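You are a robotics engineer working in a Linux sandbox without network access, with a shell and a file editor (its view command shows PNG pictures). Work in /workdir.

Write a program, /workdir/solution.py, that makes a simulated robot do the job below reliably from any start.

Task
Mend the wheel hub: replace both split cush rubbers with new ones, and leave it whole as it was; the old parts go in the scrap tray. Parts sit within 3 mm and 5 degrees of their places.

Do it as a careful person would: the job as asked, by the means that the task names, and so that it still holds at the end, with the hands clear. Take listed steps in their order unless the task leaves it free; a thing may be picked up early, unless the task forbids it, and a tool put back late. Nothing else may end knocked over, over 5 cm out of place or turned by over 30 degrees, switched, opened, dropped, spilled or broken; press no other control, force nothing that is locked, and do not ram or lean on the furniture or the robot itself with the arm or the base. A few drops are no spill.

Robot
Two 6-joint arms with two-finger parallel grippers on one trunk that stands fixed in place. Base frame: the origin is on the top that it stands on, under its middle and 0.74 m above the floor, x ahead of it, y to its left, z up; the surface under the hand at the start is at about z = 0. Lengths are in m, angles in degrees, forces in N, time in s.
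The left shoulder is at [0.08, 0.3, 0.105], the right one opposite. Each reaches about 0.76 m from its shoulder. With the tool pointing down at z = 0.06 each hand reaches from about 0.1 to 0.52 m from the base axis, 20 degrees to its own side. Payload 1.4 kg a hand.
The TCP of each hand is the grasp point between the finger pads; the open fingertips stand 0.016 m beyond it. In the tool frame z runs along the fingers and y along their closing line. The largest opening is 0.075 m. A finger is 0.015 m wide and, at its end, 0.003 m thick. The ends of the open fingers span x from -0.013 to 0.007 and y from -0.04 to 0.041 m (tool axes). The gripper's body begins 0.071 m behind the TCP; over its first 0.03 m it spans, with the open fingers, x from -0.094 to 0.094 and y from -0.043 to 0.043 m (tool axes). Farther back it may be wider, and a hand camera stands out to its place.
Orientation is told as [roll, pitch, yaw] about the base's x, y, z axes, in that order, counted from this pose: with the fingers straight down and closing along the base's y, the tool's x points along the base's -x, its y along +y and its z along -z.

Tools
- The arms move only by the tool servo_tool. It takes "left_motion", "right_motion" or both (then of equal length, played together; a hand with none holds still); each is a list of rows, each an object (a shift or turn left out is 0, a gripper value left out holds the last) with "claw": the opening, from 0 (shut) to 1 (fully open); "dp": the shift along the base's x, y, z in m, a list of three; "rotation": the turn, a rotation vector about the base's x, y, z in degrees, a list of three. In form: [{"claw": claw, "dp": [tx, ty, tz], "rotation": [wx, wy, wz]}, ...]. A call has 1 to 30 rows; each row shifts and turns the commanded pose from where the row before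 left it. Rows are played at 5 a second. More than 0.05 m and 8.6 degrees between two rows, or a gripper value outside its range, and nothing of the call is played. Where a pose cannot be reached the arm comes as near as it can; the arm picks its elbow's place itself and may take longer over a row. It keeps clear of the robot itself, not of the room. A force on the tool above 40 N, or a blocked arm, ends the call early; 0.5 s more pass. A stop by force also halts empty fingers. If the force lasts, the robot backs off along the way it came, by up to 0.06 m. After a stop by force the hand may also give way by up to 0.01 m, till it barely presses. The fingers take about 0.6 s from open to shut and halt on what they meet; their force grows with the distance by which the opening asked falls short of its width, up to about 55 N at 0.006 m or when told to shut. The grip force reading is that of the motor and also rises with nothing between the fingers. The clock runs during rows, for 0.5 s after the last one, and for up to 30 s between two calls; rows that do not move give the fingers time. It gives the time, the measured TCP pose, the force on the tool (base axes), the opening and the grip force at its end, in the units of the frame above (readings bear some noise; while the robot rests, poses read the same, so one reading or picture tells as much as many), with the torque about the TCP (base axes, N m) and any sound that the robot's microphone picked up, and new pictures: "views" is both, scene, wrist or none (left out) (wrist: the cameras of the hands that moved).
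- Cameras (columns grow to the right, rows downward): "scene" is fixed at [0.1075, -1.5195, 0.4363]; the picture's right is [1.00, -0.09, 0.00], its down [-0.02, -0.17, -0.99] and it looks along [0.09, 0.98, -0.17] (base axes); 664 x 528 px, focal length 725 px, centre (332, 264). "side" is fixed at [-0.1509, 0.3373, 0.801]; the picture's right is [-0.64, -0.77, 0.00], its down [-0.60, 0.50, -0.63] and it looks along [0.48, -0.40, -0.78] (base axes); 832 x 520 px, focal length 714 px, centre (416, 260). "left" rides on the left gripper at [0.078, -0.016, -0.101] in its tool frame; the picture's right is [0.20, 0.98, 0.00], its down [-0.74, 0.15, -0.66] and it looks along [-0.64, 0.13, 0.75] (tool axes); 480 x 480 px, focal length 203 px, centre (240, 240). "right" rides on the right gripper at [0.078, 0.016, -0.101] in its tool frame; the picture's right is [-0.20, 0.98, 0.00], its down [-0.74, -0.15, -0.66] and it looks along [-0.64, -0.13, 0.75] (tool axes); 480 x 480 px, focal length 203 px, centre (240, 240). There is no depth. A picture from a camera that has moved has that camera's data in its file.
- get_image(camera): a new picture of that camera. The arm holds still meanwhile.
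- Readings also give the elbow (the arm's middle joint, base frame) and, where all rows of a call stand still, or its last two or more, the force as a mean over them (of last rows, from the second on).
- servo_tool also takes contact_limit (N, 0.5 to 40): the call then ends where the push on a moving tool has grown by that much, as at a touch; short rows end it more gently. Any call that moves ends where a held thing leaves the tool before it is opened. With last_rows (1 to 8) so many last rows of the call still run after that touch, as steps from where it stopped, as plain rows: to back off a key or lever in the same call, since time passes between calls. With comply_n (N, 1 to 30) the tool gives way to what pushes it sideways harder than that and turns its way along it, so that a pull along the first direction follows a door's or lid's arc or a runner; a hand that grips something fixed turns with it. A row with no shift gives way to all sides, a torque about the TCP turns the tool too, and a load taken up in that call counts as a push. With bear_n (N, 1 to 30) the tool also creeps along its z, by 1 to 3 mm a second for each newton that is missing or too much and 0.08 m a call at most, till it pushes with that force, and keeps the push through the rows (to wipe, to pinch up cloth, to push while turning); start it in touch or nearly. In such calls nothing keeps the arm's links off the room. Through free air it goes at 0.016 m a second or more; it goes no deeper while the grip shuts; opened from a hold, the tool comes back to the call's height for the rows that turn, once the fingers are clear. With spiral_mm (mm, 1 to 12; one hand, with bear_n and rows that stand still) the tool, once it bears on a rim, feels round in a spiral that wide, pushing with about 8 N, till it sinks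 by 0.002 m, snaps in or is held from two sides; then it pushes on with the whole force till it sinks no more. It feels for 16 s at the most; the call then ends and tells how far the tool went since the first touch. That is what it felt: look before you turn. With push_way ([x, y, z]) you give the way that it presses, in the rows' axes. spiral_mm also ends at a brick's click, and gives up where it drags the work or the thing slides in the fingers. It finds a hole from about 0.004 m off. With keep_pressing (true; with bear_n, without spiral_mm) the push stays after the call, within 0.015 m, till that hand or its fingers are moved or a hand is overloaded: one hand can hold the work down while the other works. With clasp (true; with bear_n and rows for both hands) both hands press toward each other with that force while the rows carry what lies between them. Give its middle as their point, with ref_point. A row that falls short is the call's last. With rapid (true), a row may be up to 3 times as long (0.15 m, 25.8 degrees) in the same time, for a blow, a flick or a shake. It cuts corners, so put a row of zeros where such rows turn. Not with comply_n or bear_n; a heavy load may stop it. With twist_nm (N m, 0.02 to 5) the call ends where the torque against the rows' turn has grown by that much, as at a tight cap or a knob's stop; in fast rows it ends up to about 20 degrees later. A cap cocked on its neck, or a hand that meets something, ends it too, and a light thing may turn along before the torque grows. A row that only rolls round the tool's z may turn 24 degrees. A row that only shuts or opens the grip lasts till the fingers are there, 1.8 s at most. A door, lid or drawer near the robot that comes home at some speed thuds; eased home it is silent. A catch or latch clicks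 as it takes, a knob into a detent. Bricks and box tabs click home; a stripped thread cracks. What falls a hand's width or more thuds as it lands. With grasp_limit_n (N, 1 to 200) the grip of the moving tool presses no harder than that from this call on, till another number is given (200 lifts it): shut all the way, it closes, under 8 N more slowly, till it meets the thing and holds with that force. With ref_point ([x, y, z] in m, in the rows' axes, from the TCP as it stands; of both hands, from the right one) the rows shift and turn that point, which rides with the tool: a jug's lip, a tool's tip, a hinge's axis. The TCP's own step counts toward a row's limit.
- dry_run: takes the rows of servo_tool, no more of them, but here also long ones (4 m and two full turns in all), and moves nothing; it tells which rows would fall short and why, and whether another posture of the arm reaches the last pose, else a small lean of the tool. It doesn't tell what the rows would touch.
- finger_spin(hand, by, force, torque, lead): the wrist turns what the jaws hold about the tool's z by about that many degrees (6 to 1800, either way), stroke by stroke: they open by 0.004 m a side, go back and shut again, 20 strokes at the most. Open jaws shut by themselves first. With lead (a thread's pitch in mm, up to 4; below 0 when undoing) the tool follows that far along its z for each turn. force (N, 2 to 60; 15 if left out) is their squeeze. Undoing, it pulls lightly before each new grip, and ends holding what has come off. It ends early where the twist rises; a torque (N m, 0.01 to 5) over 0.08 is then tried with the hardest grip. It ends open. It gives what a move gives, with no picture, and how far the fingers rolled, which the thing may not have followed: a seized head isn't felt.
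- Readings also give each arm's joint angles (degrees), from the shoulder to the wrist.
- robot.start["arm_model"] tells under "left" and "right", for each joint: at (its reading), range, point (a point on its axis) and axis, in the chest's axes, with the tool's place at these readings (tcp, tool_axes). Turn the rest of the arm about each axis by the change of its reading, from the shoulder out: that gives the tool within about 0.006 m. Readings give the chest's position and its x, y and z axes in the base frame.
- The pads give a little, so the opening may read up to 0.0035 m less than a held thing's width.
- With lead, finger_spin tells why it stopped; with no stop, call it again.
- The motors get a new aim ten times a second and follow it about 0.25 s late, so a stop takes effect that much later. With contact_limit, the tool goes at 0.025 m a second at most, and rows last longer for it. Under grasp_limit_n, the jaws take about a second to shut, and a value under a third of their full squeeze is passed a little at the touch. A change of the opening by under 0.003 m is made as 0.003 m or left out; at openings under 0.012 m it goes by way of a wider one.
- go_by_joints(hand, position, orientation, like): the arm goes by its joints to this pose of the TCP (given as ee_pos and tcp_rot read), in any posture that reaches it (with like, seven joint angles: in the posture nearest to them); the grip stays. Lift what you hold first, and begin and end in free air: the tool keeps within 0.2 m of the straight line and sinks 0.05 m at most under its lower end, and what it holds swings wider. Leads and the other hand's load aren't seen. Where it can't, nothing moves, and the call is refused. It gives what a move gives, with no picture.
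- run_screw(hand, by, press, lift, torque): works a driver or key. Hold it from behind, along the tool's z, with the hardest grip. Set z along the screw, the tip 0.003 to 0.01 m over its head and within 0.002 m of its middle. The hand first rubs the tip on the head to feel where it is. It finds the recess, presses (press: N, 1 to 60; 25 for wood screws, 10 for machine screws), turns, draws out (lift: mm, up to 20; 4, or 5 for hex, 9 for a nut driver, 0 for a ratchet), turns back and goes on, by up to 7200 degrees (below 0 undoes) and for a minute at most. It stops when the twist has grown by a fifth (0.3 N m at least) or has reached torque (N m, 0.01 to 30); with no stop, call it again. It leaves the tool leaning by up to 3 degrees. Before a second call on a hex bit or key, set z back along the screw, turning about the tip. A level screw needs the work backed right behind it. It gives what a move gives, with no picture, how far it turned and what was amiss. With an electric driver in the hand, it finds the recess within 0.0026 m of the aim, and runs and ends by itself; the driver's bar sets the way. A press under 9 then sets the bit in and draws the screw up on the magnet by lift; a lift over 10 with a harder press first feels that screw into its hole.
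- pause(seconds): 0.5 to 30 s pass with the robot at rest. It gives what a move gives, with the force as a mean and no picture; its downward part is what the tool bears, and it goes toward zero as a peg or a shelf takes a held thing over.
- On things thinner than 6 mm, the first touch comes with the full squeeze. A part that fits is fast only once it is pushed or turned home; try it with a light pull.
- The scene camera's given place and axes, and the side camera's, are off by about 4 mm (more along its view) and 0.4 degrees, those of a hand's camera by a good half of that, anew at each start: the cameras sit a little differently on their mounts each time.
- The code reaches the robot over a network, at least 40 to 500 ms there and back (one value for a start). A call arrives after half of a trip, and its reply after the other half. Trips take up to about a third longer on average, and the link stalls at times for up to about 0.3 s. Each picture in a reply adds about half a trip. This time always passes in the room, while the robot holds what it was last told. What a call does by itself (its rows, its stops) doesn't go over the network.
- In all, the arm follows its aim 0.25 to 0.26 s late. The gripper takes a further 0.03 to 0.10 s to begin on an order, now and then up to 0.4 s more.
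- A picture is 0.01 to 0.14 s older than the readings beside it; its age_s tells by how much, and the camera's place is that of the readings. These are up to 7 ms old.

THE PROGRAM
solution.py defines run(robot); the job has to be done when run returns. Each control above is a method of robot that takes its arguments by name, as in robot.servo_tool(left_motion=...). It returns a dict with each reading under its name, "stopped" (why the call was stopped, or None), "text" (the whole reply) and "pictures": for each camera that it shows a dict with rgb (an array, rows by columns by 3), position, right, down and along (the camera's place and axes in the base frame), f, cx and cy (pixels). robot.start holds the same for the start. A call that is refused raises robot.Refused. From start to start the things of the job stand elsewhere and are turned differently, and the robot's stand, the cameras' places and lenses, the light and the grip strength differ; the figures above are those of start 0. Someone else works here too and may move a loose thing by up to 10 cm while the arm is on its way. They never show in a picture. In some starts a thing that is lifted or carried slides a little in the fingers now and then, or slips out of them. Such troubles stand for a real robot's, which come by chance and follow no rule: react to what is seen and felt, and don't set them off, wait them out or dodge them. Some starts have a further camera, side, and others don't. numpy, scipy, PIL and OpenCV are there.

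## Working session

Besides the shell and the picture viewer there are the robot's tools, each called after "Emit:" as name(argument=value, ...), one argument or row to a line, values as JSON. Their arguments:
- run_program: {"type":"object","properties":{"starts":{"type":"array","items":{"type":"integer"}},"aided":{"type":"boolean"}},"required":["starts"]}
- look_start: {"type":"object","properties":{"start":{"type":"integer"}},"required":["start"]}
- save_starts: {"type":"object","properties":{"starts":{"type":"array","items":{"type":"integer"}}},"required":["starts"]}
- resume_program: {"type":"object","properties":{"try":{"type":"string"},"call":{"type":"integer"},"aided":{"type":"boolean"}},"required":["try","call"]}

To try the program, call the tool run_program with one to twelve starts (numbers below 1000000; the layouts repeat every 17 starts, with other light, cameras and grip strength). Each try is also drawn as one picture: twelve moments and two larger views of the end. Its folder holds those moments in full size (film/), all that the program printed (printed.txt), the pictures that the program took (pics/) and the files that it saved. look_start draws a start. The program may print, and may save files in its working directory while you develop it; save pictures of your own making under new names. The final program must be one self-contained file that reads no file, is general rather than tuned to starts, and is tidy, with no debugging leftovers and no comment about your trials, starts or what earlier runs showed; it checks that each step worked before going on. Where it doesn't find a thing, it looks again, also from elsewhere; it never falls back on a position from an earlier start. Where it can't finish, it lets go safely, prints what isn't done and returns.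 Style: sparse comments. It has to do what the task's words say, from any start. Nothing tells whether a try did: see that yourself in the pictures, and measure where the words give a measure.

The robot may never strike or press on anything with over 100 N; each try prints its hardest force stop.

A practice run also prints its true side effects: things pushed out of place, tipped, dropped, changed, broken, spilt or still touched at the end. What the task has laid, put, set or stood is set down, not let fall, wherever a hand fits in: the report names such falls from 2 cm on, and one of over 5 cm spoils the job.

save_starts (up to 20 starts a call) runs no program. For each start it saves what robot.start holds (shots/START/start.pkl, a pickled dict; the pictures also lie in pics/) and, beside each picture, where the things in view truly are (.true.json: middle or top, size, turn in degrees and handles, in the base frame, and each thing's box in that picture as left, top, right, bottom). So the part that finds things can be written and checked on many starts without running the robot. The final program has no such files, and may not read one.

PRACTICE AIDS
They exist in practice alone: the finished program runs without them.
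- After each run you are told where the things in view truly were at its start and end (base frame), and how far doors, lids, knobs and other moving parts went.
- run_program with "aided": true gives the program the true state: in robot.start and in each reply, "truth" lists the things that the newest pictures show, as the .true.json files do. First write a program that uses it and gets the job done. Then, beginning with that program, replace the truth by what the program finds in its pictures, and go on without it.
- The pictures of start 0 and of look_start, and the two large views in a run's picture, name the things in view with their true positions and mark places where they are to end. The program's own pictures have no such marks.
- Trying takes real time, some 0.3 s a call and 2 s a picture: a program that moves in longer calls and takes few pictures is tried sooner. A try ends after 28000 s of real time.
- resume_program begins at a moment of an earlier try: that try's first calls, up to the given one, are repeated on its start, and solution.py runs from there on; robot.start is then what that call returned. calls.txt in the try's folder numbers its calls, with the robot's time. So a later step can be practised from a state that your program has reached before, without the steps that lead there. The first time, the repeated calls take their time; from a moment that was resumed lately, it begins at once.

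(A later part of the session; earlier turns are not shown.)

```bash
cd /workdir && cat src/7_bench.py src/9_dbg.py
```

```text
PERCHES = [(40, 0.22, 0.22, 25), (45, 0.17, 0.18, 5), (-25, 0.17, 0.18, 10), (95, 0.15, 0.18, 5),
           (5, 0.22, 0.22, 25), (70, 0.22, 0.22, 25), (-95, 0.15, 0.18, 5)]
NEAREST_WALL, WINDOW_GAP = 0.45, 0.085  # A window stands past the left edge of the bench.
YAWS = np.arange(-180, 180, 10) * DEG


class Bench(Planner):
    """What is known of the things on the bench, and the ways of looking at them."""

    def __init__(self, robot):
        super().__init__([Arm(robot, "left"), Arm(robot, "right")])
        self.robot, self.calibration = robot, Calibration(self.arms)
        self.hub = self.carrier = self.tray = None
        self.bare = np.zeros(BENCH.shape[:2], bool)
        self.kinds, self.closed, self.last_look = [None] * 5, True, np.zeros(3)

    def add(self, kind, T):
        self.things.append(Thing(kind, T))
        return self.things[-1]

    def seat(self, pocket):
        return self.hub.T @ pose(POCKETS[pocket] + Z * SEAT_Z)

    def in_tray(self, place):
        return (np.abs(apply(inv(self.tray.T), place)[:2]) < TRAY_HALF).all()

    def scrapped(self):
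        return [thing for thing in self.lying("split") if self.in_tray(thing.middle)]

    def lying(self, kind):
        return [thing for thing in self.things if thing.kind == kind and all(thing is not arm.load for arm in self.arms)]

    def loose(self, kind):
        return [thing for thing in self.lying(kind) if thing not in self.scrapped()]

    def free(self, place):
        P = np.r_[place, 0.005]
        bases = any(abs(P[0] - arm.nominal.base[0]) < 0.05 and abs(P[1] - arm.nominal.base[1]) < 0.115 for arm in self.arms)
        return not bases and to_mast(P) > 0.01 and all(thing.distance(P) > 0.005 for thing in self.things)

    def travel(self, arm, q, opening=None, look=True):
        route = self.route(arm, q, max(arm.width, opening or 0))
        if route is None:
            raise Retry("there is no clear way for the arm")
        way = arm.follow(route, opening=None if arm.load else opening, look=look)
        if norm((arm.read - arm.nominal.tool(q))[:3, 3]) > 0.02:
            arm.follow([way[max(0, norm(way - arm.q, axis=1).argmin() - 4)]])
            raise Retry("the arm did not get where it was sent")

    def hover(self, arm, goal, height, opening=None, look=True):
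        other = self.arms[arm is self.arms[0]]
        if norm(other.q - other.home) > 0.15:
            self.travel(other, other.home, look=False)
        self.travel(arm, within_range(arm.chain.joints(raised(goal, height))), opening, look)

    def view(self, arm):
        return self.see_load(arm) if arm.load else arm.look()

    def look_at(self, point, arms=None):
        """A view of this point from above, from another side than the last time."""
        options = []
        for arm in arms or self.arms:
            goals = stance(point, YAWS, 20 * DEG, (0.033, 0, 0.09))
            stale = 3 * ramp(goals[:, :3, 0] @ self.last_look, 0.5, 1)
            cost, goal = self.best(arm, goals, 0, OPEN, (), stale)
            options.append((cost + norm((arm.T - goal)[:3, 3]), arm, goal))
        cost, arm, goal = min(options, key=lambda option: option[0])
        if not np.isfinite(cost):
            raise Retry("no arm gets a view from above")
        self.last_look = goal[:3, 0]
        self.hover(arm, goal, 0, OPEN)
        return self.view(arm)

    def look_round(self, wanted, found, views=(), perches=PERCHES):
        """Look from more and more places until the views show what is wanted."""
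        views = list(views)
        for perch in perches:
            for arm in self.arms:
                q = arm.chain.perch(*perch)
                if self.gaps(arm, q, OPEN, alone=True).min() > 0.02:
                    with contextlib.suppress(Retry):
                        self.hover(arm, arm.chain.tool(q), 0, OPEN)
                        views.append(self.view(arm))
            self.bare |= bare_bench(views)
            if found(views):
                return views
        raise Stuck(f"the {wanted} is not to be seen")

    def survey(self):
        fixed = [View(picture) for name, picture in self.robot.start["pictures"].items() if name not in ("left", "right")]
        first, views = [arm.look() for arm in self.arms], []
        for arm in self.arms:
            up = within_range(arm.chain.joints(raised(arm.T, max(0, 0.16 - arm.T[2, 3]))))
            arm.home = arm.chain.perch(0, *PERCHES[0][1:])
            arm.follow([up, arm.home, arm.chain.perch(*PERCHES[0])], look=True)
            views.append(arm.look())
        views = fixed + views
        wall = self.add("wall", pose(Y * NEAREST_WALL))
        if not self.spot_carrier(views):
            views = self.look_round("hub", self.spot_carrier, views, PERCHES[1:])
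        for view in first + views[len(fixed):]:
            view.T = view.arm.chain.tool(view.q) @ view.mount
        sure = fixed + [view for view in first + views[len(fixed):] if self.calibration.count(view.arm)]
        wall.T = pose(Y * max(bench_end(sure) + WINDOW_GAP, NEAREST_WALL))
        for arm in self.arms:
            homes = np.array([arm.chain.perch(azimuth, 0.2, 0.21, 25) for azimuth in range(-35, 20, 5)])
            centres, radii = arm.chain.balls(homes, hand_balls(arm.side, OPEN))
            arm.home = homes[np.argmax((wall.distance(centres) - radii).min(1) > 0.07)]
        say("  wall", wall.T[1, 3], self.arms[0].home / DEG)  # dbg
        if not self.spot_leaflet(first + views[len(fixed):]):
            views = self.look_round("leaflet", self.spot_leaflet, views, PERCHES[1:])
        if not self.spot_tray(views):
            views = self.look_round("tray", self.spot_tray, views, PERCHES[1:])
        self.look_round("pair of new rubbers", lambda views: self.spot_loose(views, "good", 2), views, PERCHES[1:])

    def spot_carrier(self, views):
        first = self.carrier is None
        for height in (0,) if self.closed else (-PIN_Z, 0):
            for guess in spot(views, CARRIER_DISC, height):
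                seen = False
                for view in views[-2:]:
                    T = find_carrier(view, guess, (0.03, 0.06))
                    if T is not None and -0.07 < apply(T, Z * PLATE_Z)[2] - PLATE_Z < 0.04:
                        seen, guess = True, self.calibration.learn(view, T, Z * PLATE_Z, PLATE_Z + height, unmoved=first)
                if seen:
                    if first:
                        self.carrier, self.hub = self.add("carrier", guess), self.add("hub", guess)
                    self.carrier.T = nearest_turn(guess, self.carrier.T)
                    if self.closed:
                        self.hub.T = self.carrier.T
                    return True
        return False

    def spot_hub(self, views):
        for guess, view in itertools.product(spot(views, HUB_DISC), views[-2:]):
            T = find_hub(view, guess, (0.03,))
            if T is not None:
                self.hub.T, self.kinds = nearest_turn(T, self.hub.T), [None] * 5
                return True
        return False

    def spot_leaflet(self, views):
        T = find_leaflet([view for view in views if view.arm], self.hub.T)
        return T is not None and self.add("leaflet", T)

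    def spot_tray(self, views):
        T = find_tray(views, self.tray.T if self.tray else None)
        if T is None:
            return False
        self.tray = self.tray or self.add("tray", T)
        T = T @ pose(R=spin(Z, np.pi * (T[:3, 0] @ self.tray.T[:3, 0] < 0)))
        for thing in self.scrapped():
            thing.T = T @ inv(self.tray.T) @ thing.T
        self.tray.T = T
        return True

    def spot_loose(self, views, kind, count):
        """Note the rubbers of this kind that are on the bench or in the tray; tells whether there are so many."""
        self.things = [thing for thing in self.things if thing not in self.loose(kind)]
        for ground, floor in (("bench", 0), ("red", TRAY_FLOOR)):
            for place, score in spot_rubbers(views, kind, ground):
                say("      spot", ground, place, round(score, 2), self.free(place))  # dbg
                if score > 0.6 and self.free(place) and self.in_tray(np.r_[place, 0]) == bool(floor) and len(self.lying(kind)) < count:
                    self.add(kind, upright(place, floor))
        return len(self.lying(kind)) == count

    def see_carrier(self, arm, learn=True):
        view = arm.look()
        T = find_carrier(view, self.carrier.T)
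        if T is None:
            self.carrier.missing = True
            raise Retry("the carrier is not in sight")
        if learn and view.share(apply(T, CARRIER)) > 0.6:
            T = self.calibration.learn(view, T, Z * PLATE_Z, PLATE_Z - PIN_Z * (not self.closed))
        say("      share", round(view.share(apply(T, CARRIER)), 2))  # dbg
        self.carrier.T = T
        if self.closed:
            self.hub.T = T
        return T

    def see_hub(self, view):
        T = track_hub(view, self.hub.T, self.kinds) if any(self.kinds) else None
        if T is None:
            T = find_hub(view, self.hub.T)
            if T is None:
                self.hub.missing = True
                raise Retry("the hub is not in sight")
        self.hub.T = T if view.arm.load else self.calibration.learn(view, T, Z * FACE_Z, FACE_Z)
        return self.hub.T

    def see_rubber(self, arm, rubber):
        T = find_rubber(arm.look(), rubber.middle, rubber.kind, "red" if self.in_tray(rubber.middle) else "bench", 0.13)
        if T is None:
            self.things.remove(rubber)
            raise Retry(f"the {rubber} is not in sight")
        return pose(apply(T, MIDDLE), turn(swing(rubber.T[:3, 2], T[:3, 2])) @ rubber.T[:3, :3]) @ pose(-MIDDLE)

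    def see_load(self, arm, fresh=False):
        """Measure how the thing sits in the fingers. Gives the view with that thing marked as hidden."""
        view, T = arm.look(), arm.T @ arm.hold
        if arm.load is self.carrier:
            T = find_carrier(view, T, (0.015, 0.03))
            if T is None:
                raise Unseen("the carrier is not seen in the fingers")
        else:
            T = track_held(view, T, squashed(arm), arm.load.kind, fresh)
        view.cover(apply(T, CARRIER if arm.load is self.carrier else RUBBER * 1.05))
        arm.load.T, arm.hold = T, inv(arm.T) @ T
        say("      hold", brief(arm.hold), "world", brief(T))  # dbg
        return view


def squashed(arm):
    """The shape of the rubber that the fingers squeeze."""
    across = inv(arm.hold)[:3, 1]
    return RUBBER - np.outer(RUBBER @ across, across) * max(0, 1 - (arm.width + 0.0007) / (2 * RUBBER_R))


import pickle, os, time
np.set_printoptions(precision=4, suppress=True, linewidth=200)
QUIET = ["      pocket"]
RECORDS, VIEWS, LINES = [], [], []
TRUTH = {}


def say(*a):
    LINES.append(" ".join(str(x) for x in a))
    if str(a[0]).startswith("!"):
        print(*a)


def brief(T, z=0.0):
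    return f"{(apply(T, Z * z) * 1000).round(1)} rot {np.degrees(rotvec(T[:3, :3])).round(1)}"


def record(arm, reply):
    RECORDS.append((arm.name, {k: v for k, v in reply.items() if k != "pictures"}))
    n = arm.name
    say(f"    [{len(RECORDS) - 2}] t {reply.get('time')} {n} {reply[n + '_ee_pos']} {reply[n + '_tcp_rot']} F {reply[n + '_force']} w {reply[n + '_gripper_width']} {reply[n + '_grasp_force']}",
        str(reply.get("stopped") or "")[:150], reply.get("sound") or "")
    if reply.get("stopped") and "as much as was asked" not in reply["stopped"] or reply.get("sound"):
        say("   note", len(RECORDS) - 2, str(reply.get("stopped"))[:160], reply.get("sound"))
    if reply.get("truth") and arm.load is not None and arm.grasped is not None:
        want = {"good": "cush rubber", "split": "split cush rubber", "carrier": "sprocket carrier"}[arm.load.kind]
        G = arm.T @ arm.grasped
        p = apply(G, Z * 0.082 if arm.load.kind == "carrier" else MIDDLE)
        near = sorted((norm(np.array(t["centre"]) - p), i) for i, t in enumerate(reply["truth"]) if t["name"] == want and "centre" in t)
        if near:
            t = reply["truth"][near[0][1]]
            d = (np.array(t["centre"]) - p) * 1000
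            if abs(d[2]) > 4 + 5 * (arm.load.kind == "carrier") or abs(t["tilt"] - tilt_of(G) / DEG) > 4:
                say("   SLIDE", len(RECORDS) - 2, want, (arm.T[:3, :3].T @ d).round(1), "tilt", t["tilt"], round(tilt_of(G) / DEG), "w", arm.width)
    if reply.get("truth"):
        new = [f"{t['name'][:7]} {t['centre']} {t['yaw']} {t['tilt']}" for t in reply["truth"] if "centre" in t and any(k in t["name"] for k in ("cush", "carrier", "spacer", "wheel hub", "tray")) and "leaflet" not in t["name"]]
        fresh = [t for t in new if t not in TRUTH]
        TRUTH.update({t: 1 for t in new})
        if fresh:
            say("      TRUTH", "; ".join(fresh))


def keep(arm, view):
    VIEWS.append((len(RECORDS) - 2, arm.name, view, arm.T, arm.width))
    if len(VIEWS) > 12:
        flush(len(VIEWS) - 12)


def flush(upto):
    for i in range(upto):
        if VIEWS[i] is not None:
            n, name, view, T, width = VIEWS[i]
            cv2.imwrite(f"o{n:03d}_{name}.jpg", overlay(view, 2, 3)[..., ::-1], [cv2.IMWRITE_JPEG_QUALITY, 85])
            KEPT.append(dict(n=n, name=name, T=view.T, tool=T, width=width, position=view.picture["position"]))
            VIEWS[i] = None


KEPT = []


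def finish(robot):
    last = robot.get_image(camera="scene")
    END = last.get("truth")
    say("    END", END)
    flush(len(VIEWS))
    open("log.txt", "w").write("\n".join(LINES) + "\n")
    pickle.dump((RECORDS, KEPT), open("log.pkl", "wb"))


def overlay(view, k=2, last=3):
    im = cv2.resize(np.clip(255 * (np.asarray(view.picture["rgb"]) / 255) ** 0.8, 0, 255).astype(np.uint8), None, fx=k, fy=k, interpolation=cv2.INTER_CUBIC)
    hid = cv2.resize(view.open, None, fx=k, fy=k, interpolation=cv2.INTER_NEAREST) < 0.5
    im[..., 2][hid] = np.minimum(255, im[..., 2][hid].astype(int) + 45)
    for uv, ok in getattr(view, "drawn", [])[-last:]:
        for u, o in zip((uv + 0.5) * k - 0.5, ok):
            if np.abs(u).max() < 5000:
                cv2.circle(im, (int(round(u[0])), int(round(u[1]))), 1, (0, 255, 0) if o else (255, 0, 255), -1)
    return im


BIAS = []


def tr(arm):
    for name, r in RECORDS[::-1][:1]:
        for t in r.get("truth") or []:
            if t["name"] == "cush rubber" and norm(np.array(t["centre"]) - apply(arm.T @ arm.hold, MIDDLE)) < 0.02:
                return f"true z {t['centre'][2] * 1000 - 62:.0f} tilt {t['tilt']}"
            if "carrier" in t["name"] and arm.load.kind == "carrier":
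                return f"true {t['centre']} tilt {t['tilt']}"


INJECT, PLAN = [], None


def inject(arm, rows, options):
    """Opens the fingers for a moment during a carry."""
    global PLAN
    if PLAN is None:
        rng = np.random.default_rng(int(abs(sum(arm.robot.start["left_ee_pos"]) + 3 * sum(arm.robot.start["right_tcp_rot"])) * 1e4) + SEED)
        PLAN = [[kind, int(rng.uniform(lo, hi))] for kind, lo, hi in INJECT]
    import inspect
    if arm.load is None or "contact_limit" in options or len(rows) < 4 or any(f.function in ("wriggle", "shift") for f in inspect.stack()[:6]):
        return rows
    for plan in PLAN:
        if plan[0] == arm.load.kind and plan[1] >= 0:
            k, plan[1] = plan[1], plan[1] - len(rows)
            if k < len(rows):
                k = min(k, 24)
                rows = [dict(r) for r in rows[:k + 3]]
                rows[k]["claw"] = (arm.width + 0.012) / OPEN
                rows += [{"dp": [0, 0, 0]}] * (k + 3 - len(rows)) + [{"claw": 0.039 / OPEN * (plan[0] == "carrier")}, {"dp": [0, 0, 0]}]
                say("! inject", len(RECORDS) - 1, plan[0], [f.function for f in inspect.stack()[3:7]], k)
                options["views"] = "wrist"
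                break
    return rows


SEED = SKIP = 0
```

```bash
cd /workdir && cat src/1_geometry.py src/2_vision.py
```

```text
"""Replace the split cush rubbers of a wheel hub, guided by the hand cameras."""
import contextlib
import itertools

import cv2
import numpy as np
from scipy.optimize import least_squares
from scipy.spatial.distance import cdist
from scipy.spatial.transform import Rotation

X, Y, Z = np.eye(3)
DEG = np.pi / 180
inv = np.linalg.inv
norm = np.linalg.norm

# Part sizes. Hub and carrier share one frame when assembled, with its origin on the bench.
FACE_Z, RIM_R, FLANGE_R, FLANGE_Z, FOOT_Z, FLANGE_T = 0.0626, 0.066, 0.076, 0.0446, 0.0084, 0.004
POCKET_R, SEAT_Z, PROUD_Z = 0.0163, 0.048, 0.076
RUBBER_R, RUBBER_H, BEVEL = 0.01475, 0.028, 0.0009
PIN_Z, PLATE_Z, PLATE_T, BOLT_Z, BOSS_Z, SPACER_Z = 0.056, 0.09, 0.0055, 0.0963, 0.108, 0.126
TIP_R, ROOT_R, RECESS_R, BOSS_R, SPACER_R, BOLT_R = 0.0839, 0.0765, 0.036, 0.024, 0.013, 0.0069
TEETH, FIFTH = 40, 72 * DEG
TRAY_HALF, TRAY_FLOOR, TRAY_H = np.array([0.075, 0.055]), 0.004, 0.03
LEAFLET_HALF, LEAFLET_H, LEAFLET_RUN, LEAFLET_DEPTH = 0.21, 0.265, 0.15, 0.193


class Retry(Exception):
    """A step did not work; look again and try anew."""


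class Unseen(Retry):
    """A picture does not show what it should."""


class Dropped(Exception):
    """What an arm held has left its fingers."""


class Stuck(Exception):
    """The job cannot be finished."""


def turn(vector):
    return Rotation.from_rotvec(vector).as_matrix()


def spin(axis, angle):
    return turn(np.multiply.outer(angle, axis).reshape(-1, 3)).reshape(np.shape(angle) + (3, 3))


def rotvec(R):
    return Rotation.from_matrix(R).as_rotvec()


def swing(a, b):
    """The rotation vector that turns the axis a onto the nearer end of the axis b."""
    b = b if a @ b >= 0 else -b
    return unit(np.cross(a, b)) * np.arccos(min(1.0, a @ b))


def pose(p=(0, 0, 0), R=np.eye(3)):
    T = np.zeros(np.broadcast_shapes(np.shape(p)[:-1], np.shape(R)[:-2]) + (4, 4))
    T[..., :3, :3], T[..., :3, 3], T[..., 3, 3] = R, p, 1
    return T


def apply(T, P):
    P = np.asarray(P, float)
    if P.ndim == 1:
        return T[..., :3, :3] @ P + T[..., :3, 3]
    return P @ np.swapaxes(T[..., :3, :3], -1, -2) + T[..., None, :3, 3]


def raised(T, height):
    return pose(Z * height) @ T


def yaw_of(T):
    return np.arctan2(T[1, 0] - T[0, 1], T[0, 0] + T[1, 1])


def tilt_of(T):
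    return np.arccos(np.clip(T[2, 2], -1, 1))


def upright(xy, z=0.0, yaw=0.0):
    return pose((xy[0], xy[1], z), spin(Z, yaw))


def wrap(angle, period=2 * np.pi):
    return (angle + period / 2) % period - period / 2


def unit(v):
    return v / np.maximum(norm(v, axis=-1, keepdims=True), 1e-12)


def polar(r, angle, z):
    return np.stack(np.broadcast_arrays(r * np.cos(angle), r * np.sin(angle), z), -1).astype(float)


def ring(r, z, n, phase=0.0):
    return polar(r, phase + np.arange(n) * 2 * np.pi / n, z)


def lattice(*axes):
    return np.stack(np.meshgrid(*axes, indexing="ij"), -1).reshape(-1, len(axes)).astype(float)


def ramp(value, low, high):
    return np.clip((value - low) / (high - low), 0, 1)


POCKETS, MIDDLE = ring(0.046, 0, 5), Z * RUBBER_H / 2


BENCH_TINT = -0.35, -0.11  # Log of red and of blue over green; the bench serves as white balance.


def greenness(red, blue):
    return ramp(red, -0.14, -0.26) * ramp(red + blue, -0.13, -0.28) * ramp(blue, 0.2, 0.1)


class View:
    """A picture with its camera pose and maps of colour classes (+1 yes, -1 no, 0 hidden)."""

    def __init__(self, picture):
        self.picture = picture  # dbg
        self.arm = None
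        self.image = cv2.GaussianBlur(np.asarray(picture["rgb"], np.float32), (0, 0), 0.6)
        U, _, V = np.linalg.svd(np.array([picture["right"], picture["down"], picture["along"]]).T)
        self.T = pose(picture["position"], U @ V)
        self.f = float(picture["f"])
        self.centre = np.array([picture["cx"], picture["cy"]]) - 0.5
        self.open = np.ones(self.image.shape[:2], np.float32)
        r, g, b = cv2.split(cv2.GaussianBlur(self.image, (0, 0), 0.8) + 4)
        red, blue, level = np.log(r / g), np.log(b / g), np.median(g)
        bench = greenness(red, blue) > 0.8
        if bench.sum() > 500:
            level = np.median(g[bench])
            red += np.clip(BENCH_TINT[0] - np.median(red[bench]), -0.12, 0.12)
            blue += np.clip(BENCH_TINT[1] - np.median(blue[bench]), -0.08, 0.08)
        dark = ramp(g / level, 0.85, 0.6) * ramp(red - blue, 0.35, 0.2)
        green = greenness(red, blue) * ramp(g / level, 0.3, 0.5)
        scarlet = ramp(red, 0.4, 0.65) * ramp(blue, -0.55, -0.4)
        warm = ramp(red - blue, 0.08, 0.25) * ramp(red, -0.08, 0.02) * (1 - scarlet)
        black = dark * (1 - green)
        self.classes = {"bench": green, "red": scarlet, "warm": warm, "black": black,
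                        "tan": warm * ramp(blue, -0.65, -0.45),
                        "grey": (1 - green) * (1 - warm) * (1 - scarlet) * (1 - black)}

    @property
    def eye(self):
        return self.T[:3, 3]

    def project(self, P):
        q = (P - self.eye) @ self.T[:3, :3]
        return self.centre + self.f * q[..., :2] / np.maximum(q[..., 2:], 1e-4)

    @staticmethod
    def sample(image, uv):
        grid = np.clip(uv, -1e4, 1e4).astype(np.float32).reshape(-1, uv.shape[-2], 2)
        return cv2.remap(image, grid, None, cv2.INTER_LINEAR).reshape(uv.shape[:-1] + image.shape[2:])

    def shows(self, name, P):
        return self.sample((2 * self.classes[name] - 1) * self.open, self.project(P))

    def colours(self, P):
        uv = self.project(P)
        return self.sample(self.image, uv)[self.sample(self.open, uv) > 0.99] + 4

    def share(self, P):
        """How much of these points is in sight."""
        return (self.sample(self.open, self.project(P)) > 0.99).mean()

    def cover(self, P):
        """Mark the outline round these points as hidden."""
        outline = cv2.convexHull(np.clip(self.project(P), -5e3, 5e3).round().astype(np.int32))
        cv2.fillConvexPoly(self.open, outline, 0)


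def search(views, T, terms, spread, pivot=(0, 0, 0), first=600):
    """Random search round T for the pose at which the marked points show the expected colours."""
    random = np.random.default_rng(0)
    spread = np.array(spread, float)
    for level in range(9):
        step = random.uniform(-1, 1, (300 if level else first, 6)) * spread * 0.55 ** level
        step[0] = 0
        centre = apply(T, pivot)
        poses = pose(centre + step[:, :3], turn(step[:, 3:])) @ pose(-centre) @ T
        score = sum(weight * view.shows(name, apply(poses, P)).mean(1)
                    for name, P, weight in terms for view in views)
        T = poses[score.argmax()]
    return T, score.max() / sum(abs(weight) for _, _, weight in terms)


def best_yaw(view, T, terms):
    poses = T @ pose(R=spin(Z, np.arange(-36, 36) * DEG))
    return poses[sum(weight * view.shows(name, apply(poses, P)).mean(1) for name, P, weight in terms).argmax()]


def on_pockets(r, z, n):
    return (POCKETS[:, None] + ring(r, z, n)).reshape(-1, 3)


def frame_of(half, z, n=6):
    side = np.linspace(-1, 1, n)
    flat = np.vstack([lattice(side, [-1, 1]), lattice([-1, 1], side)]) * half
    return np.column_stack([flat, np.full(len(flat), z)])


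CARRIER_DISC = [("warm", np.vstack([ring(r, PLATE_Z, 24, r * 99) for r in (0.057, 0.066, 0.074)]), 1.0),
                ("warm", np.vstack([ring(r, PLATE_Z - 0.003, 24, r * 99) for r in (0.089, 0.096)]), -0.8),
                ("warm", np.vstack([ring(r, PLATE_Z, 12) for r in (0.015, 0.031)]), -0.6)]
CARRIER_BOLTS = [("warm", on_pockets(0.004, BOLT_Z - 0.002, 5), -0.5),
                 ("warm", np.vstack([ring(0.046, PLATE_Z, 5, a * DEG) for a in (16, 36, 56)]), 0.3)]
HUB_DISC = [("bench", np.vstack([ring(0.062, FACE_Z, 24), ring(0.072, FLANGE_Z, 24), ring(0.072, FOOT_Z, 24)]), -1.0),
            ("bench", np.vstack([ring(0.084, z, 24, z * 99) for z in (FOOT_Z, FLANGE_Z)]), 0.6),
            ("grey", np.vstack([ring(0.02, FACE_Z, 12), ring(0.008, FACE_Z, 6)]), 0.8)]
HUB_RUBBERS = [("grey", on_pockets(0.0105, PROUD_Z - 0.003, 8), -1.0),
               ("grey", np.vstack([ring(r, FACE_Z + 0.003, 5, FIFTH / 2) for r in (0.035, 0.046, 0.057)]), 0.6)]
TRAY_DISC = [("red", np.vstack([ring(0.015, 0.015, 8), ring(0.04, 0.015, 16)]), 1.0), ("red", ring(0.11, 0.015, 24), -0.5)]
TRAY_SHAPE = [("red", np.vstack([frame_of(TRAY_HALF * 0.5, TRAY_FLOOR), frame_of(TRAY_HALF - 0.007, 0.026)]), 1.0),
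              ("red", np.vstack([frame_of(TRAY_HALF + 0.008, z) for z in (0, TRAY_H)]), -1.0)]
SLOPE = np.array([[1, 0, LEAFLET_H / LEAFLET_RUN], Y, Z])
LEAFLET_SHAPE = [("bench", lattice([0.004, 0.012, 0.03, 0.06], np.linspace(-0.2, 0.2, 21), [0]) @ SLOPE, -1.0),
                 ("bench", lattice([-0.006, -0.015], np.linspace(-0.2, 0.2, 21), [0]), 0.8),
                 ("bench", lattice([0.005, 0.02], [-0.24, -0.222, 0.222, 0.24], [0]) @ SLOPE, 0.25)]

# Edge models are rows of point, tangent, colour step from outside to inside (0: any), and visibility.
WARMER, DARKER = np.array([1.0, 0, -1]), np.array([-0.5, -0.5, -0.5])
GREYER, BLACKER, REDDER = np.array([1.0, -1, 1]), np.array([0.5, -1.5, 0.5]), np.array([0.6, -0.4, -0.2])
STEP = {"good": DARKER, "split": WARMER, "empty": np.zeros(3)}
RUBBER_PROFILE = np.array([(RUBBER_R - BEVEL, RUBBER_H), (RUBBER_R, RUBBER_H - BEVEL), (RUBBER_R, BEVEL), (RUBBER_R - BEVEL, 0)])
RUBBER = np.vstack([ring(r, z, 36) for r, z in RUBBER_PROFILE])
CARRIER = np.vstack([ring(TIP_R + 0.001, z, 40) for z in (PLATE_Z, PLATE_Z - PLATE_T)] + [ring(0.015, SPACER_Z, 12)])
TRAY = np.vstack([ring(0.008, z, 16) + (*corner * (TRAY_HALF - 0.008), 0)
                  for corner in lattice([-1, 1], [-1, 1]) for z in (0, TRAY_H)])


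def edge_rows(P, tangent, colour, visible=True):
    return np.column_stack([P, np.broadcast_to(tangent, P.shape), np.broadcast_to(colour, P.shape),
                            np.broadcast_to(visible, len(P))])


def hidden(P, eye, cylinders):
    ray, out = eye - P, np.zeros(len(P), bool)
    for x, y, r, low, high in cylinders:
        near, far = np.maximum((low - P[:, 2]) / ray[:, 2], 0), np.minimum((high - P[:, 2]) / ray[:, 2], 1)
        offset = P[:, :2] - (x, y)
        t = -(offset * ray[:, :2]).sum(1) / np.maximum((ray[:, :2] ** 2).sum(1), 1e-12)
        t = np.clip(t, near, np.maximum(near, far))
        out |= (far > near + 1e-4) & (norm(offset + t[:, None] * ray[:, :2], axis=1) < r)
    return out


def seen_on(P, eye, z):
    return P + (eye - P) * ((z - P[:, 2]) / (eye[2] - P[:, 2]))[:, None]


def outline(eye, centre, profile, colour, n, cylinders=(), wanted=None):
    """The silhouette of a round thing with this (radius, height) profile, listed from the top down."""
    out, profile = ring(1, 0, n), np.array(profile)
    reach, steps = ((eye - centre) * out).sum(1)[:, None], np.diff(profile, axis=0)
    facing = (eye[2] - profile[:-1, 1]) * steps[:, 0] > (reach - profile[:-1, 0]) * steps[:, 1]
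    corner = np.cumprod(facing, 1).sum(1)
    P = centre + out * profile[corner, :1] + profile[corner, 1:] * Z
    return edge_rows(P, np.cross(Z, out), colour, (corner < (wanted or len(profile))) & ~hidden(P, eye, cylinders))


def carrier_edges(eye):
    angles = ((np.arange(TEETH)[:, None] + [-0.3, -0.1, 0.1, 0.3]) * 2 * np.pi / TEETH).ravel()
    corners = polar(np.tile([ROOT_R, TIP_R, TIP_R, ROOT_R], TEETH), angles, PLATE_Z)
    sides = np.roll(corners, -1, 0) - corners
    flank = np.arange(4 * TEETH) % 4 != 1
    P, tangent = (corners + sides / 2)[flank], unit(sides)[flank]
    out = np.cross(tangent, Z)
    P[:, 2] -= PLATE_T * (((eye - P) * out).sum(1) > 0)
    tower = [(0, 0, BOSS_R + 0.002, 0.08, BOSS_Z + 0.001), (0, 0, SPACER_R + 0.002, 0.1, SPACER_Z + 0.001)]
    visible = ~hidden(P, eye, tower)
    for z in PLATE_Z - PLATE_T * np.array([0, 0.5, 1]):
        q = seen_on(P + 0.0012 * out, eye, z)
        phase = np.abs(wrap(np.arctan2(q[:, 1], q[:, 0]) * TEETH / (2 * np.pi), 1))
        visible &= norm(q[:, :2], axis=1) > np.interp(phase, [0.1, 0.3], [TIP_R, ROOT_R])
    bolts = [(x, y, BOLT_R + 0.0015, 0.08, BOLT_Z) for x, y, _ in POCKETS]
    recess = outline(eye, 0 * Z, [(RECESS_R, PLATE_Z)], -WARMER, 40, tower + bolts)
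    recess[:, 2] -= PLATE_T * (((eye - recess[:, :3]) * recess[:, :3])[:, :2].sum(1) < 0)
    heads = [outline(eye, c, [(BOLT_R, BOLT_Z), (BOLT_R, PLATE_Z)], -WARMER, 12, tower) for c in POCKETS]
    return np.vstack([edge_rows(P, tangent, WARMER, visible), recess] + heads)


def hub_edges(eye, kinds):
    """kinds tells for each pocket what it holds: good, split, empty, or None where that is not known."""
    rubbers = [(x, y, RUBBER_R + 0.0015, 0.06, PROUD_Z + 0.001)
               for (x, y, _), kind in zip(POCKETS, kinds) if kind != "empty"]
    drum = [(0, 0, RIM_R + 0.001, 0.04, FACE_Z)]
    rows = []
    for centre, kind in zip(POCKETS, kinds):
        others = [c for c in rubbers if norm(centre[:2] - c[:2]) > 0.01]
        if kind is not None:
            mouth = outline(eye, centre, [(POCKET_R, FACE_Z)], STEP[kind], 28, others)
            mouth[:, 9] *= ring(1, 0, 28) @ (eye - centre) > 0.03
            rows.append(mouth)
        if kind in ("good", "split"):
            rows.append(outline(eye, centre, RUBBER_PROFILE + (0, SEAT_Z), STEP[kind], 28, others, 2))
    rim = outline(eye, 0 * Z, [(RIM_R, FACE_Z), (RIM_R, FLANGE_Z)], GREYER, 72, rubbers, 1)
    flange = outline(eye, 0 * Z, [(FLANGE_R, FLANGE_Z), (FLANGE_R, FLANGE_Z - FLANGE_T)], GREYER, 72, rubbers + drum)
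    for edges, z in ((rim, FLANGE_Z), (flange, FOOT_Z)):
        edges[:, 9] *= norm(seen_on(edges[:, :3], eye, z)[:, :2], axis=1) > FLANGE_R + 0.002
    foot = outline(eye, 0 * Z, [(FLANGE_R, FOOT_Z), (FLANGE_R, FOOT_Z - FLANGE_T)], GREYER, 72,
                   drum + [(0, 0, FLANGE_R + 0.001, FLANGE_Z - FLANGE_T - 0.001, FLANGE_Z + 0.001)])
    return np.vstack(rows + [rim, flange, foot])


def silhouette(eye, P, colour, n=56):
    """The outline of the convex body round these points."""
    ray = unit(P.mean(0) - eye)
    across = unit(np.cross(ray, (0.3, 0.5, 0.1)))
    flat = (P - eye) @ np.array([across, np.cross(ray, across)]).T / ((P - eye) @ ray)[:, None]
    hull = cv2.convexHull(flat.astype(np.float32), clockwise=True, returnPoints=False)[:, 0]
    hull = np.r_[hull, hull[0]]
    way = np.r_[0, np.cumsum(norm(np.diff(flat[hull], axis=0), axis=1))]
    side, share = np.divmod(np.interp((np.arange(n) + 0.5) / n * way[-1], way, np.arange(len(way))), 1)
    start, step = P[hull[side.astype(int)]], np.diff(P[hull], axis=0)[side.astype(int)]
    return edge_rows(start + share[:, None] * step, unit(step), colour)


def finger_lines(side, opening):
    """The outer and the inner outline of a finger in the tool frame."""
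    outer = np.array([(0.008, 0.0016, 0.013), (0.0079, 0.004, 0), (0.0078, 0.007, -0.015),
                      (0.0077, 0.0135, -0.03), (0.0076, 0.0198, -0.045)])
    inner = np.array([(-0.0068, 0, 0.012), (-0.0174, 0, 0), (-0.0277, 0, -0.015), (-0.038, 0, -0.03)])
    return [(line + Y * opening / 2) * (1, side, 1) for line in (outer, inner)]


def finger_edges(opening):
    along = np.linspace(0.1, 0.9, 5)
    return np.vstack([edge_rows(a + np.outer(along, b - a), unit(b - a), 0 * Z)
                      for side in (1, -1) for line in finger_lines(side, opening) for a, b in zip(line, line[1:])])


def match_edges(view, T, edges, reach):
    """For each model edge, the nearest fitting edge in the picture across it."""
    uv = view.project(apply(T, edges[:, :3]))
    tangent = unit(view.project(apply(T, edges[:, :3] + 1e-4 * edges[:, 3:6])) - uv)
    normal = np.column_stack([-tangent[:, 1], tangent[:, 0]])
    offsets = np.arange(-reach - 1, reach + 1.01, 0.5)
    grid = uv[:, None] + offsets[:, None] * normal[:, None]
    profile, clear = view.sample(view.image, grid), view.sample(view.open, grid) > 0.99
    step, colour = profile[:, :-2] - profile[:, 2:], edges[:, None, 6:9]
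    strength = np.where(colour.any(2), (step * colour).sum(2), norm(step, axis=2))
    before, here, after = strength[:, :-2], strength[:, 1:-1], strength[:, 2:]
    peak = (here >= before) & (here >= after) & clear[:, :-4] & clear[:, 4:]
    score = np.where(peak, here * np.exp(-0.5 * (offsets[2:-2] / reach) ** 2), 0)
    best = np.arange(len(score)), score.argmax(1)
    bend = np.minimum(before[best] - 2 * here[best] + after[best], -1e-6)
    offset = offsets[2:-2][best[1]] + 0.25 * np.clip((before[best] - after[best]) / bend, -1, 1)
    seen = (edges[:, 9] > 0) & clear[:, len(offsets) // 2]
    return uv + offset[:, None] * normal, normal, ramp(score[best], 3, 12) * seen, seen


def track(view, T, model, pivot, reaches=(5, 4, 3, 2, 2), doubt=(0.03, 0.1)):
    """Fit the pose of an edge model. Gives the pose and the share of its edges in view that fit."""
    start = T
    prior = 0.3 / np.repeat(doubt, 6 // len(doubt)) ** 2
    for reach in reaches:
        edges = model(apply(inv(T), view.eye))
        goal, normal, weight, seen = match_edges(view, T, edges, reach)
        for _ in range(5):
            P, centre = apply(T, edges[:, :3]), apply(T, pivot)
            q = apply(inv(view.T), P)
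            depth = np.maximum(q[:, 2:], 0.01)
            error = ((goal - view.project(P)) * normal).sum(1)
            slope = np.hstack([normal, -(normal * q[:, :2]).sum(1, keepdims=True) / depth]) * view.f / depth
            slope = slope @ view.T[:3, :3].T
            J = np.hstack([slope, np.cross(P - centre, slope)])
            trust = weight / (1 + (error / (0.35 * reach)) ** 2) ** 2
            back = np.r_[apply(start, pivot) - centre, rotvec(start[:3, :3] @ T[:3, :3].T)]
            step = np.linalg.solve(J.T @ (J * trust[:, None]) + np.diag(prior), J.T @ (trust * error) + prior * back)
            T = pose(centre + step[:3], turn(step[3:])) @ pose(-centre) @ T
    fitting = (weight > 0.2) & (np.abs(error) < 1)
    view.drawn = getattr(view, "drawn", []) + [(view.project(apply(T, edges[seen, :3])), fitting[seen])]  # dbg
    return T, fitting.sum() / max(seen.sum(), 0.15 * len(seen))
```

```bash
cd /workdir && cat src/3_find.py src/4_kinematics.py
```

```text
def find_carrier(view, guess, spans=(0.015, 0.05, 0.14)):
    pivot = Z * PLATE_Z
    for span in spans:
        doubt = min(span, 0.05)
        T, _ = search([view], guess, CARRIER_DISC, (span, span, doubt / 2, 3 * doubt, 3 * doubt, 0), pivot, first=2500)
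        T = best_yaw(view, T, CARRIER_BOLTS)
        T, _ = search([view], T, CARRIER_DISC + CARRIER_BOLTS, (0.003, 0.003, 0.008, 0.06, 0.06, 0.05), pivot)
        starts = [guess] + [T @ pose(R=spin(Z, twist * DEG)) for twist in (0, -3, 3)]
        fits = [track(view, start, carrier_edges, pivot) for start in starts]
        T, quality = max(fits, key=lambda fit: fit[1])
        say("      carrier", brief(T, PLATE_Z), round(quality, 2))  # dbg
        if quality > 0.65:
            track(view, T, carrier_edges, pivot, (2,))  # dbg
            view.drawn = view.drawn[-1:]  # dbg
            return nearest_turn(T, guess)
    return None


def nearest_turn(T, guess):
    """Of the five like poses of hub or carrier, the one nearest to the guess."""
    twist = yaw_of(inv(guess) @ T)
    return T @ pose(R=spin(Z, wrap(twist, FIFTH) - twist))


def pocket_kinds(view, T):
    """What each pocket holds: split rubbers are tan, good ones black with a blacker bore."""
    face = view.colours(apply(T, np.vstack([ring(r, FACE_Z, 5, FIFTH / 2) for r in (0.02, 0.03, 0.04, 0.05, 0.058)])))
    kinds = [None] * 5
    for pocket, centre in enumerate(POCKETS):
        top = view.colours(apply(T, centre + np.vstack([ring(r, PROUD_Z, 24) for r in (0.009, 0.012)])))
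        bore = view.colours(apply(T, centre + np.vstack([ring(r, PROUD_Z, 12) for r in (0.0015, 0.0035)])))
        if len(top) < 20 or len(bore) < 12 or len(face) < 8:
            continue
        grey = np.percentile(face, 65, axis=0)
        red, green, blue = np.median(top, 0) / grey
        shade = np.sqrt(green * np.percentile(bore[:, 1], 30) / grey[1])
        if red < 1.2 * blue:
            kinds[pocket] = "good" if shade < 0.32 else "empty" if shade > 0.39 else None
        elif red < 1.8 * blue:
            kinds[pocket] = "split"
    return kinds


def track_hub(view, guess, kinds):
    T, quality = track(view, guess, lambda eye: hub_edges(eye, kinds), Z * FACE_Z, (7, 5, 4, 3, 2, 2), (0.01, 0.03))
    say("      hub", brief(T, FACE_Z), round(quality, 2))  # dbg
    return T if quality > 0.75 else None


def find_hub(view, guess, spans=(0.012, 0.05, 0.14)):
    pivot = Z * FACE_Z
    for span in spans:
        T = guess
        if span > 0.02:
            T, _ = search([view], T, HUB_DISC, (span, span, 0, 0, 0, 0), pivot, first=1500)
            T = best_yaw(view, T, HUB_RUBBERS)
        T, _ = search([view], T, HUB_DISC + HUB_RUBBERS, (0.012, 0.012, 0.006, 0.03, 0.03, 0.1), pivot)
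        T, _ = track(view, T, lambda eye: hub_edges(eye, pocket_kinds(view, T)), pivot, (6, 5, 4))
        kinds = pocket_kinds(view, T)
        T = track_hub(view, T, kinds)
        if T is not None and sum(kind in ("good", "split") for kind in kinds) >= 2:
            return nearest_turn(T, guess)
    return None


BENCH_X, BENCH_Y, CELL = np.arange(-0.15, 0.62, 0.004), np.arange(-0.5, 0.75, 0.004), 0.004
BENCH = lattice(BENCH_X, BENCH_Y, [0]).reshape(len(BENCH_X), len(BENCH_Y), 3)


def bare_bench(views):
    """The cells of the bench that some picture shows bare."""
    return np.any([cv2.blur(view.shows("bench", BENCH), (3, 3)) > 0.6 for view in views], 0)


def bench_end(views):
    """How far to the left the bench goes, by the three views that show the most of it."""
    ends = [BENCH_Y[bare_bench([view]).sum(0) > 8].max(initial=0) for view in views]
    return np.median(sorted(ends)[-3:])


def spot_rubbers(views, kind, ground="bench"):
    """Places where something of a rubber's size and colour is on this ground, with scores, the surest first."""
    colour = "tan" if kind == "split" else "black"
    middle = BENCH + MIDDLE + Z * TRAY_FLOOR * (ground == "red")
    score = np.zeros(BENCH.shape[:2])
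    for view in views:
        cells = np.nonzero(cv2.blur(view.shows(colour, middle), (5, 5)) > 0.05)
        if not 0 < len(cells[0]) < 30000:
            continue
        ray = unit(middle[cells] - view.eye)
        across = unit(np.cross(ray, Z + 1e-3 * X))
        axes = np.stack([across, np.cross(ray, across), ray], 1)
        inside, around = (ring(r, 0, 16) @ axes + middle[cells][:, None] for r in (0.012, 0.025))
        score[cells] += (ramp(-view.shows(ground, inside).mean(1), 0.3, 1)
                         * ramp(view.shows(colour, inside).mean(1), -0.6, 0)
                         * ramp(view.shows(ground, around).mean(1), -0.2, 1))
    for view in views:
        score *= cv2.blur(view.shows(ground, middle), (9, 9)) < 0.9
    score = cv2.GaussianBlur(score, (3, 3), 0)
    places = []
    while score.max() > 0.2 and len(places) < 8:
        place = BENCH[np.unravel_index(score.argmax(), score.shape)]
        places.append((place[:2], score.max()))
        score[norm(BENCH - place, axis=2) < 0.033] = 0
    return places


def find_rubber(view, guess, kind, ground, span):
    """A rubber that stands or lies on this ground within span of the guess."""
    def model(eye):
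        return silhouette(eye, RUBBER, -REDDER if ground == "red" else WARMER if kind == "split" else BLACKER)

    pivot, reaches, floor = MIDDLE, (6, 4, 3, 2, 2), TRAY_FLOOR * (ground == "red")
    places = [place for place, _ in spot_rubbers([view], kind, ground) if norm(place - guess[:2]) < span]
    for place in sorted(places, key=lambda place: norm(place - guess[:2])):
        fits = [track(view, upright(place, floor), model, pivot, reaches, (0.01, 0.01, 0.003, 0.005, 0.005, 0.005))]
        if fits[0][1] < 0.9:
            for yaw in np.arange(0, 180, 20) * DEG:
                T = upright(place, floor + RUBBER_R, yaw) @ pose(R=spin(Y, np.pi / 2)) @ pose(-pivot)
                fits.append(track(view, T, model, pivot, reaches, (0.01, 0.01, 0.003, 0.005, 0.005, 0.3)))
        T, quality = max(fits, key=lambda fit: fit[1])
        say("      rubber", brief(T, 0.014), [round(float(fit[1]), 2) for fit in fits])  # dbg
        track(view, T, model, pivot, (2,), (1e-5, 1e-5))  # dbg
        view.drawn = view.drawn[-1:]  # dbg
        if quality > 0.65 and abs(apply(T, pivot)[2] - floor - RUBBER_H / 2) < 0.012:
            return T
    return None


def track_held(view, guess, shape, kind, fresh):
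    """A rubber in the fingers. A fresh grip may be off to the side; later the rubber can only slide down."""
    def model(eye):
        return silhouette(eye, shape, DARKER * (kind == "good"))

    slides, doubt = ((0,), (0.002, 0.002, 0.0008)) if fresh else ((0, 0.004, 0.008), (1e-4, 1e-4, 0.004))
    fits = [track(view, raised(guess, -slide), model, MIDDLE, (6, 4, 3, 2, 2), doubt + (0.002,) * 3) for slide in slides]
    T, quality = max(fits, key=lambda fit: fit[1])
    say("      held", round(quality, 2), ((apply(T, MIDDLE) - apply(guess, MIDDLE)) * 1000).round(1))  # dbg
    if not fresh and quality > 0.6 and abs((T - guess)[2, 3]) > 0.002:  # dbg
        say("  slid", round(quality, 2), ((apply(T, MIDDLE) - apply(guess, MIDDLE)) * 1000).round(1))  # dbg
    return T if quality > 0.6 and (fresh or (T - guess)[2, 3] < -0.0015) else guess


def seat_height(view, seat, shape=RUBBER):
    """How far a good rubber stands out of this seat."""
    def model(eye):
        edges = silhouette(eye, shape, 0 * Z, 80)
        return edges[edges[:, 2] > FACE_Z - SEAT_Z + 0.004]

    fits = [track(view, raised(seat, height), model, 0 * Z, (4, 3, 2, 2), (1e-5, 1e-5, 0.005, 1e-4, 1e-4, 1e-4))
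            for height in (0, 0.005, 0.011)]
    T, quality = max(fits, key=lambda fit: fit[1])
    track(view, T, model, 0 * Z, (2,), (1e-5, 1e-5))  # dbg
    view.drawn = view.drawn[:-4] + view.drawn[-1:]  # dbg
    say("      seat", [(round(1000 * float((fit[0] - seat)[2, 3]), 1), round(float(fit[1]), 2)) for fit in fits])  # dbg
    return (T - seat)[2, 3] if quality > 0.5 else np.inf


def spot(views, terms, height=0.0):
    """The three likeliest places over the bench for a round pattern."""
    grid = BENCH[::2, ::2].reshape(-1, 3) + Z * height
    score = sum(weight * view.shows(name, grid[:, None] + P[::2]).mean(1) for name, P, weight in terms for view in views)
    places = []
    for _ in range(3):
        places.append(pose(grid[score.argmax()]))
        score[norm(grid - places[-1][:3, 3], axis=1) < 0.08] = -np.inf
    return places


def find_tray(views, guess=None):
    def fit(view, T):
        T, quality = track(view, T, lambda eye: silhouette(eye, TRAY, REDDER, 120), 0 * Z, (16, 12, 9, 6, 4, 3, 2, 2),
                           (0.03, 0.03, 0.002, 0.005, 0.005, 0.3))
        return upright(T[:2, 3], 0, yaw_of(T)), quality * min(1, view.share(apply(T, TRAY)) / 0.5)

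    fits = [] if guess is None else [fit(view, guess) for view in views if view.arm]
    for place in spot(views, TRAY_DISC):
        if not any(quality > 0.75 for _, quality in fits):
            T, _ = search(views, place, TRAY_SHAPE, (0.05, 0.05, 0, 0, 0, np.pi / 2), first=3000)
            fits += [fit(view, start @ pose(R=spin(Z, yaw))) for view in views if view.arm
                     for start in (T, place) for yaw in np.arange(4) * np.pi / 4]
    T, quality = max(fits, key=lambda fit: fit[1], default=(None, 0))
    say("      tray", T is None or brief(T), round(quality, 2))  # dbg
    return T if quality > 0.55 else None


def find_leaflet(views, hub):
    """The leaflet that stands behind the hub."""
    fits = [search(views, upright(hub[:2, 3] + (0.17, y)), LEAFLET_SHAPE, (0.05, 0.08, 0, 0, 0, 0.2), first=1500)
            for y in (-0.12, 0, 0.12)]
    T, score = max(fits, key=lambda fit: fit[1])
    say("      leaflet", brief(T), [round(float(f[1]), 2) for f in fits])  # dbg
    return T if score > 0.4 else None


JOINT_RANGE = np.array([(-148, 173), (-88, 118), (25, 175), (-88, 88), (2, 178), (-118, 118)]) * DEG
SHOULDER, UPPER_ARM, FOREARM = np.array([0.02, 0, 0.105]), 0.264, np.array([-0.06, 0, 0.245])
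WRIST_LINK, TCP_OFFSET, DOWN = 0.074, np.array([0.044, 0, 0.1663]), np.diag([-1.0, 1, -1])
OPEN, TIP = 0.075, np.array([0, 0, 0.016])

# Balls (x, y, z, radius) that fill the links.
UPPER_BALLS = np.array([(0, 0, z, 0.042) for z in np.linspace(0.06, UPPER_ARM, 5)])
FORE_BALLS = np.array([(-0.06, 0, z, 0.042) for z in np.linspace(0.04, 0.245, 5)])
WRIST_BALLS = np.array([(0, 0, 0.035, 0.04), (-0.051, 0, 0.07, 0.04)])


def hand_balls(side, opening):
    w = opening / 2
    half = np.array([(-0.002, w + 0.003, 0.009, 0.008), (-0.005, w + 0.006, -0.01, 0.012),
                     (-0.012, w + 0.01, -0.033, 0.018), (-0.02, w + 0.012, -0.058, 0.02),
                     (-0.062, w + 0.012, -0.06, 0.022), (-0.025, 0.03, -0.085, 0.023), (-0.066, 0.03, -0.085, 0.025)])
    middle = [(-0.044, 0, -0.12, 0.034), (-0.044, 0, -0.165, 0.036), (0.01, 0, -0.128, 0.014),
              (0.045, -0.01 * side, -0.118, 0.014), (0.08, -0.016 * side, -0.105, 0.02)]
    return np.vstack([half, half * (1, -1, 1, 1), middle])


class Chain:
    """The geometry of an arm whose joints lie at their readings plus offsets."""

    def __init__(self, side, offsets=np.zeros(6), shift=np.zeros(3), tilt=(0, 0)):
        self.side, self.offsets, self.base = side, offsets, np.array([0.06, 0.3 * side, 0]) + shift
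        self.stand = pose(self.base, turn([*tilt, 0]))

    def frames(self, q):
        q, side = np.moveaxis(q + self.offsets, -1, 0), self.side
        upper = self.stand @ pose(R=spin(Z, -side * q[0])) @ pose(SHOULDER, spin(Y, q[1]))
        fore = upper @ pose(Z * UPPER_ARM, spin(Y, q[2]))
        wrist = fore @ pose(FOREARM, spin(Y, q[3]))
        hand = wrist @ pose(Z * WRIST_LINK, spin(X, side * (np.pi / 2 - q[4])) @ spin(Z, -side * q[5]))
        return upper, fore, wrist, hand @ pose(TCP_OFFSET)

    def tool(self, q):
        return self.frames(q)[3]

    def joints(self, T):
        """Joint readings for a tool pose. Out of reach, the elbow's is out of its range."""
        T = inv(self.stand) @ T
        x, y, z = np.moveaxis(apply(T, -TCP_OFFSET), -1, 0)
        azimuth = np.arctan2(y, x)
        R = spin(Z, -azimuth) @ T[..., :3, :3]
        pitch = np.arctan2(R[..., 0, 2], R[..., 2, 2]) % (2 * np.pi)
        out = np.hypot(x, y) - SHOULDER[0] - WRIST_LINK * np.sin(pitch)
        up = z - SHOULDER[2] - WRIST_LINK * np.cos(pitch)
        fore = norm(FOREARM)
        bend = np.arccos(np.clip((out ** 2 + up ** 2 - UPPER_ARM ** 2 - fore ** 2) / (2 * UPPER_ARM * fore), -1, 1))
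        shoulder = np.arctan2(out, up) - np.arctan2(fore * np.sin(bend), UPPER_ARM + fore * np.cos(bend))
        elbow = bend - np.arctan2(FOREARM[0], FOREARM[2])
        return np.stack([-self.side * azimuth, shoulder, elbow, pitch - shoulder - elbow,
                         np.pi / 2 + self.side * np.arcsin(np.clip(R[..., 1, 2], -1, 1)),
                         -self.side * np.arctan2(R[..., 1, 0], R[..., 1, 1])], -1) - self.offsets

    def balls(self, q, hand):
        """Centres and radii of the balls that fill the arm, from the upper arm to the hand."""
        parts = UPPER_BALLS, FORE_BALLS, WRIST_BALLS, hand
        centres = [apply(frame, balls[:, :3]) for frame, balls in zip(self.frames(q), parts)]
        return np.concatenate(centres, -2), np.concatenate([balls[:, 3] for balls in parts])

    def own_gap(self, q, hand):
        """How far the hand stays from the arm's own foot and upper arm."""
        upper, fore, _, tool = self.frames(q)
        balls = np.vstack([hand, (-0.076, 0, -0.049, 0.053)])
        P = apply(tool, balls[:, :3])
        gaps = to_post(P - self.base, 0.08, 0.1), to_rod(P, upper[..., None, :3, 3], fore[..., None, :3, 3], 0.04)
        return (np.minimum(*gaps) - balls[:, 3]).min(-1)

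    def perch(self, azimuth, reach, height, lean):
        """A posture in free air; the azimuth counts toward the robot's middle."""
        yaw = -self.side * azimuth * DEG
        return within_range(self.joints(stance(self.base + polar(reach, yaw, height), yaw, lean * DEG)))


def joint_margin(q):
    return np.minimum(q - JOINT_RANGE[:, 0], JOINT_RANGE[:, 1] - q).min(-1)


def within_range(q):
    return np.clip(q, JOINT_RANGE[:, 0] + 1.5 * DEG, JOINT_RANGE[:, 1] - 1.5 * DEG)


def stance(point, yaw, lean, tool_point=(0, 0, 0)):
    """The tool pose with tool_point at point, the pads upright and the fingers leaning toward yaw."""
    return pose(point, spin(Z, yaw) @ spin(Y, -np.asarray(lean)) @ DOWN) @ pose(-np.asarray(tool_point))


def outside(*excess):
    """Signed distance from a convex body, given how far a point exceeds its bounds."""
    excess = np.array(np.broadcast_arrays(*excess))
    return norm(np.maximum(excess, 0), axis=0) + np.minimum(excess.max(0), 0)


def to_post(P, radius, top):
    return outside(norm(P[..., :2], axis=-1) - radius, P[..., 2] - top)


def to_rod(P, a, b, radius):
    share = np.clip(((P - a) * (b - a)).sum(-1, keepdims=True) / ((b - a) ** 2).sum(-1, keepdims=True), 0, 1)
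    return norm(P - a - share * (b - a), axis=-1) - radius


def to_tray(P):
    x, y, z = np.moveaxis(np.abs(P), -1, 0)
    return outside(np.abs(outside(x - TRAY_HALF[0] + 0.002, y - TRAY_HALF[1] + 0.002)) - 0.003, z - TRAY_H)


def to_leaflet(P):
    x, y, z = np.moveaxis(P, -1, 0)
    front = (z * LEAFLET_RUN - x * LEAFLET_H) / np.hypot(LEAFLET_RUN, LEAFLET_H)
    return outside(np.max([front, z - LEAFLET_H - 0.01, x - LEAFLET_DEPTH], 0), np.abs(y) - LEAFLET_HALF - 0.01)


def to_mast(P):
    return np.minimum(to_post(P, 0.055, 0.1), to_rod(P, 0.08 * Z, np.array([-0.18, 0, 0.56]), 0.025))
```

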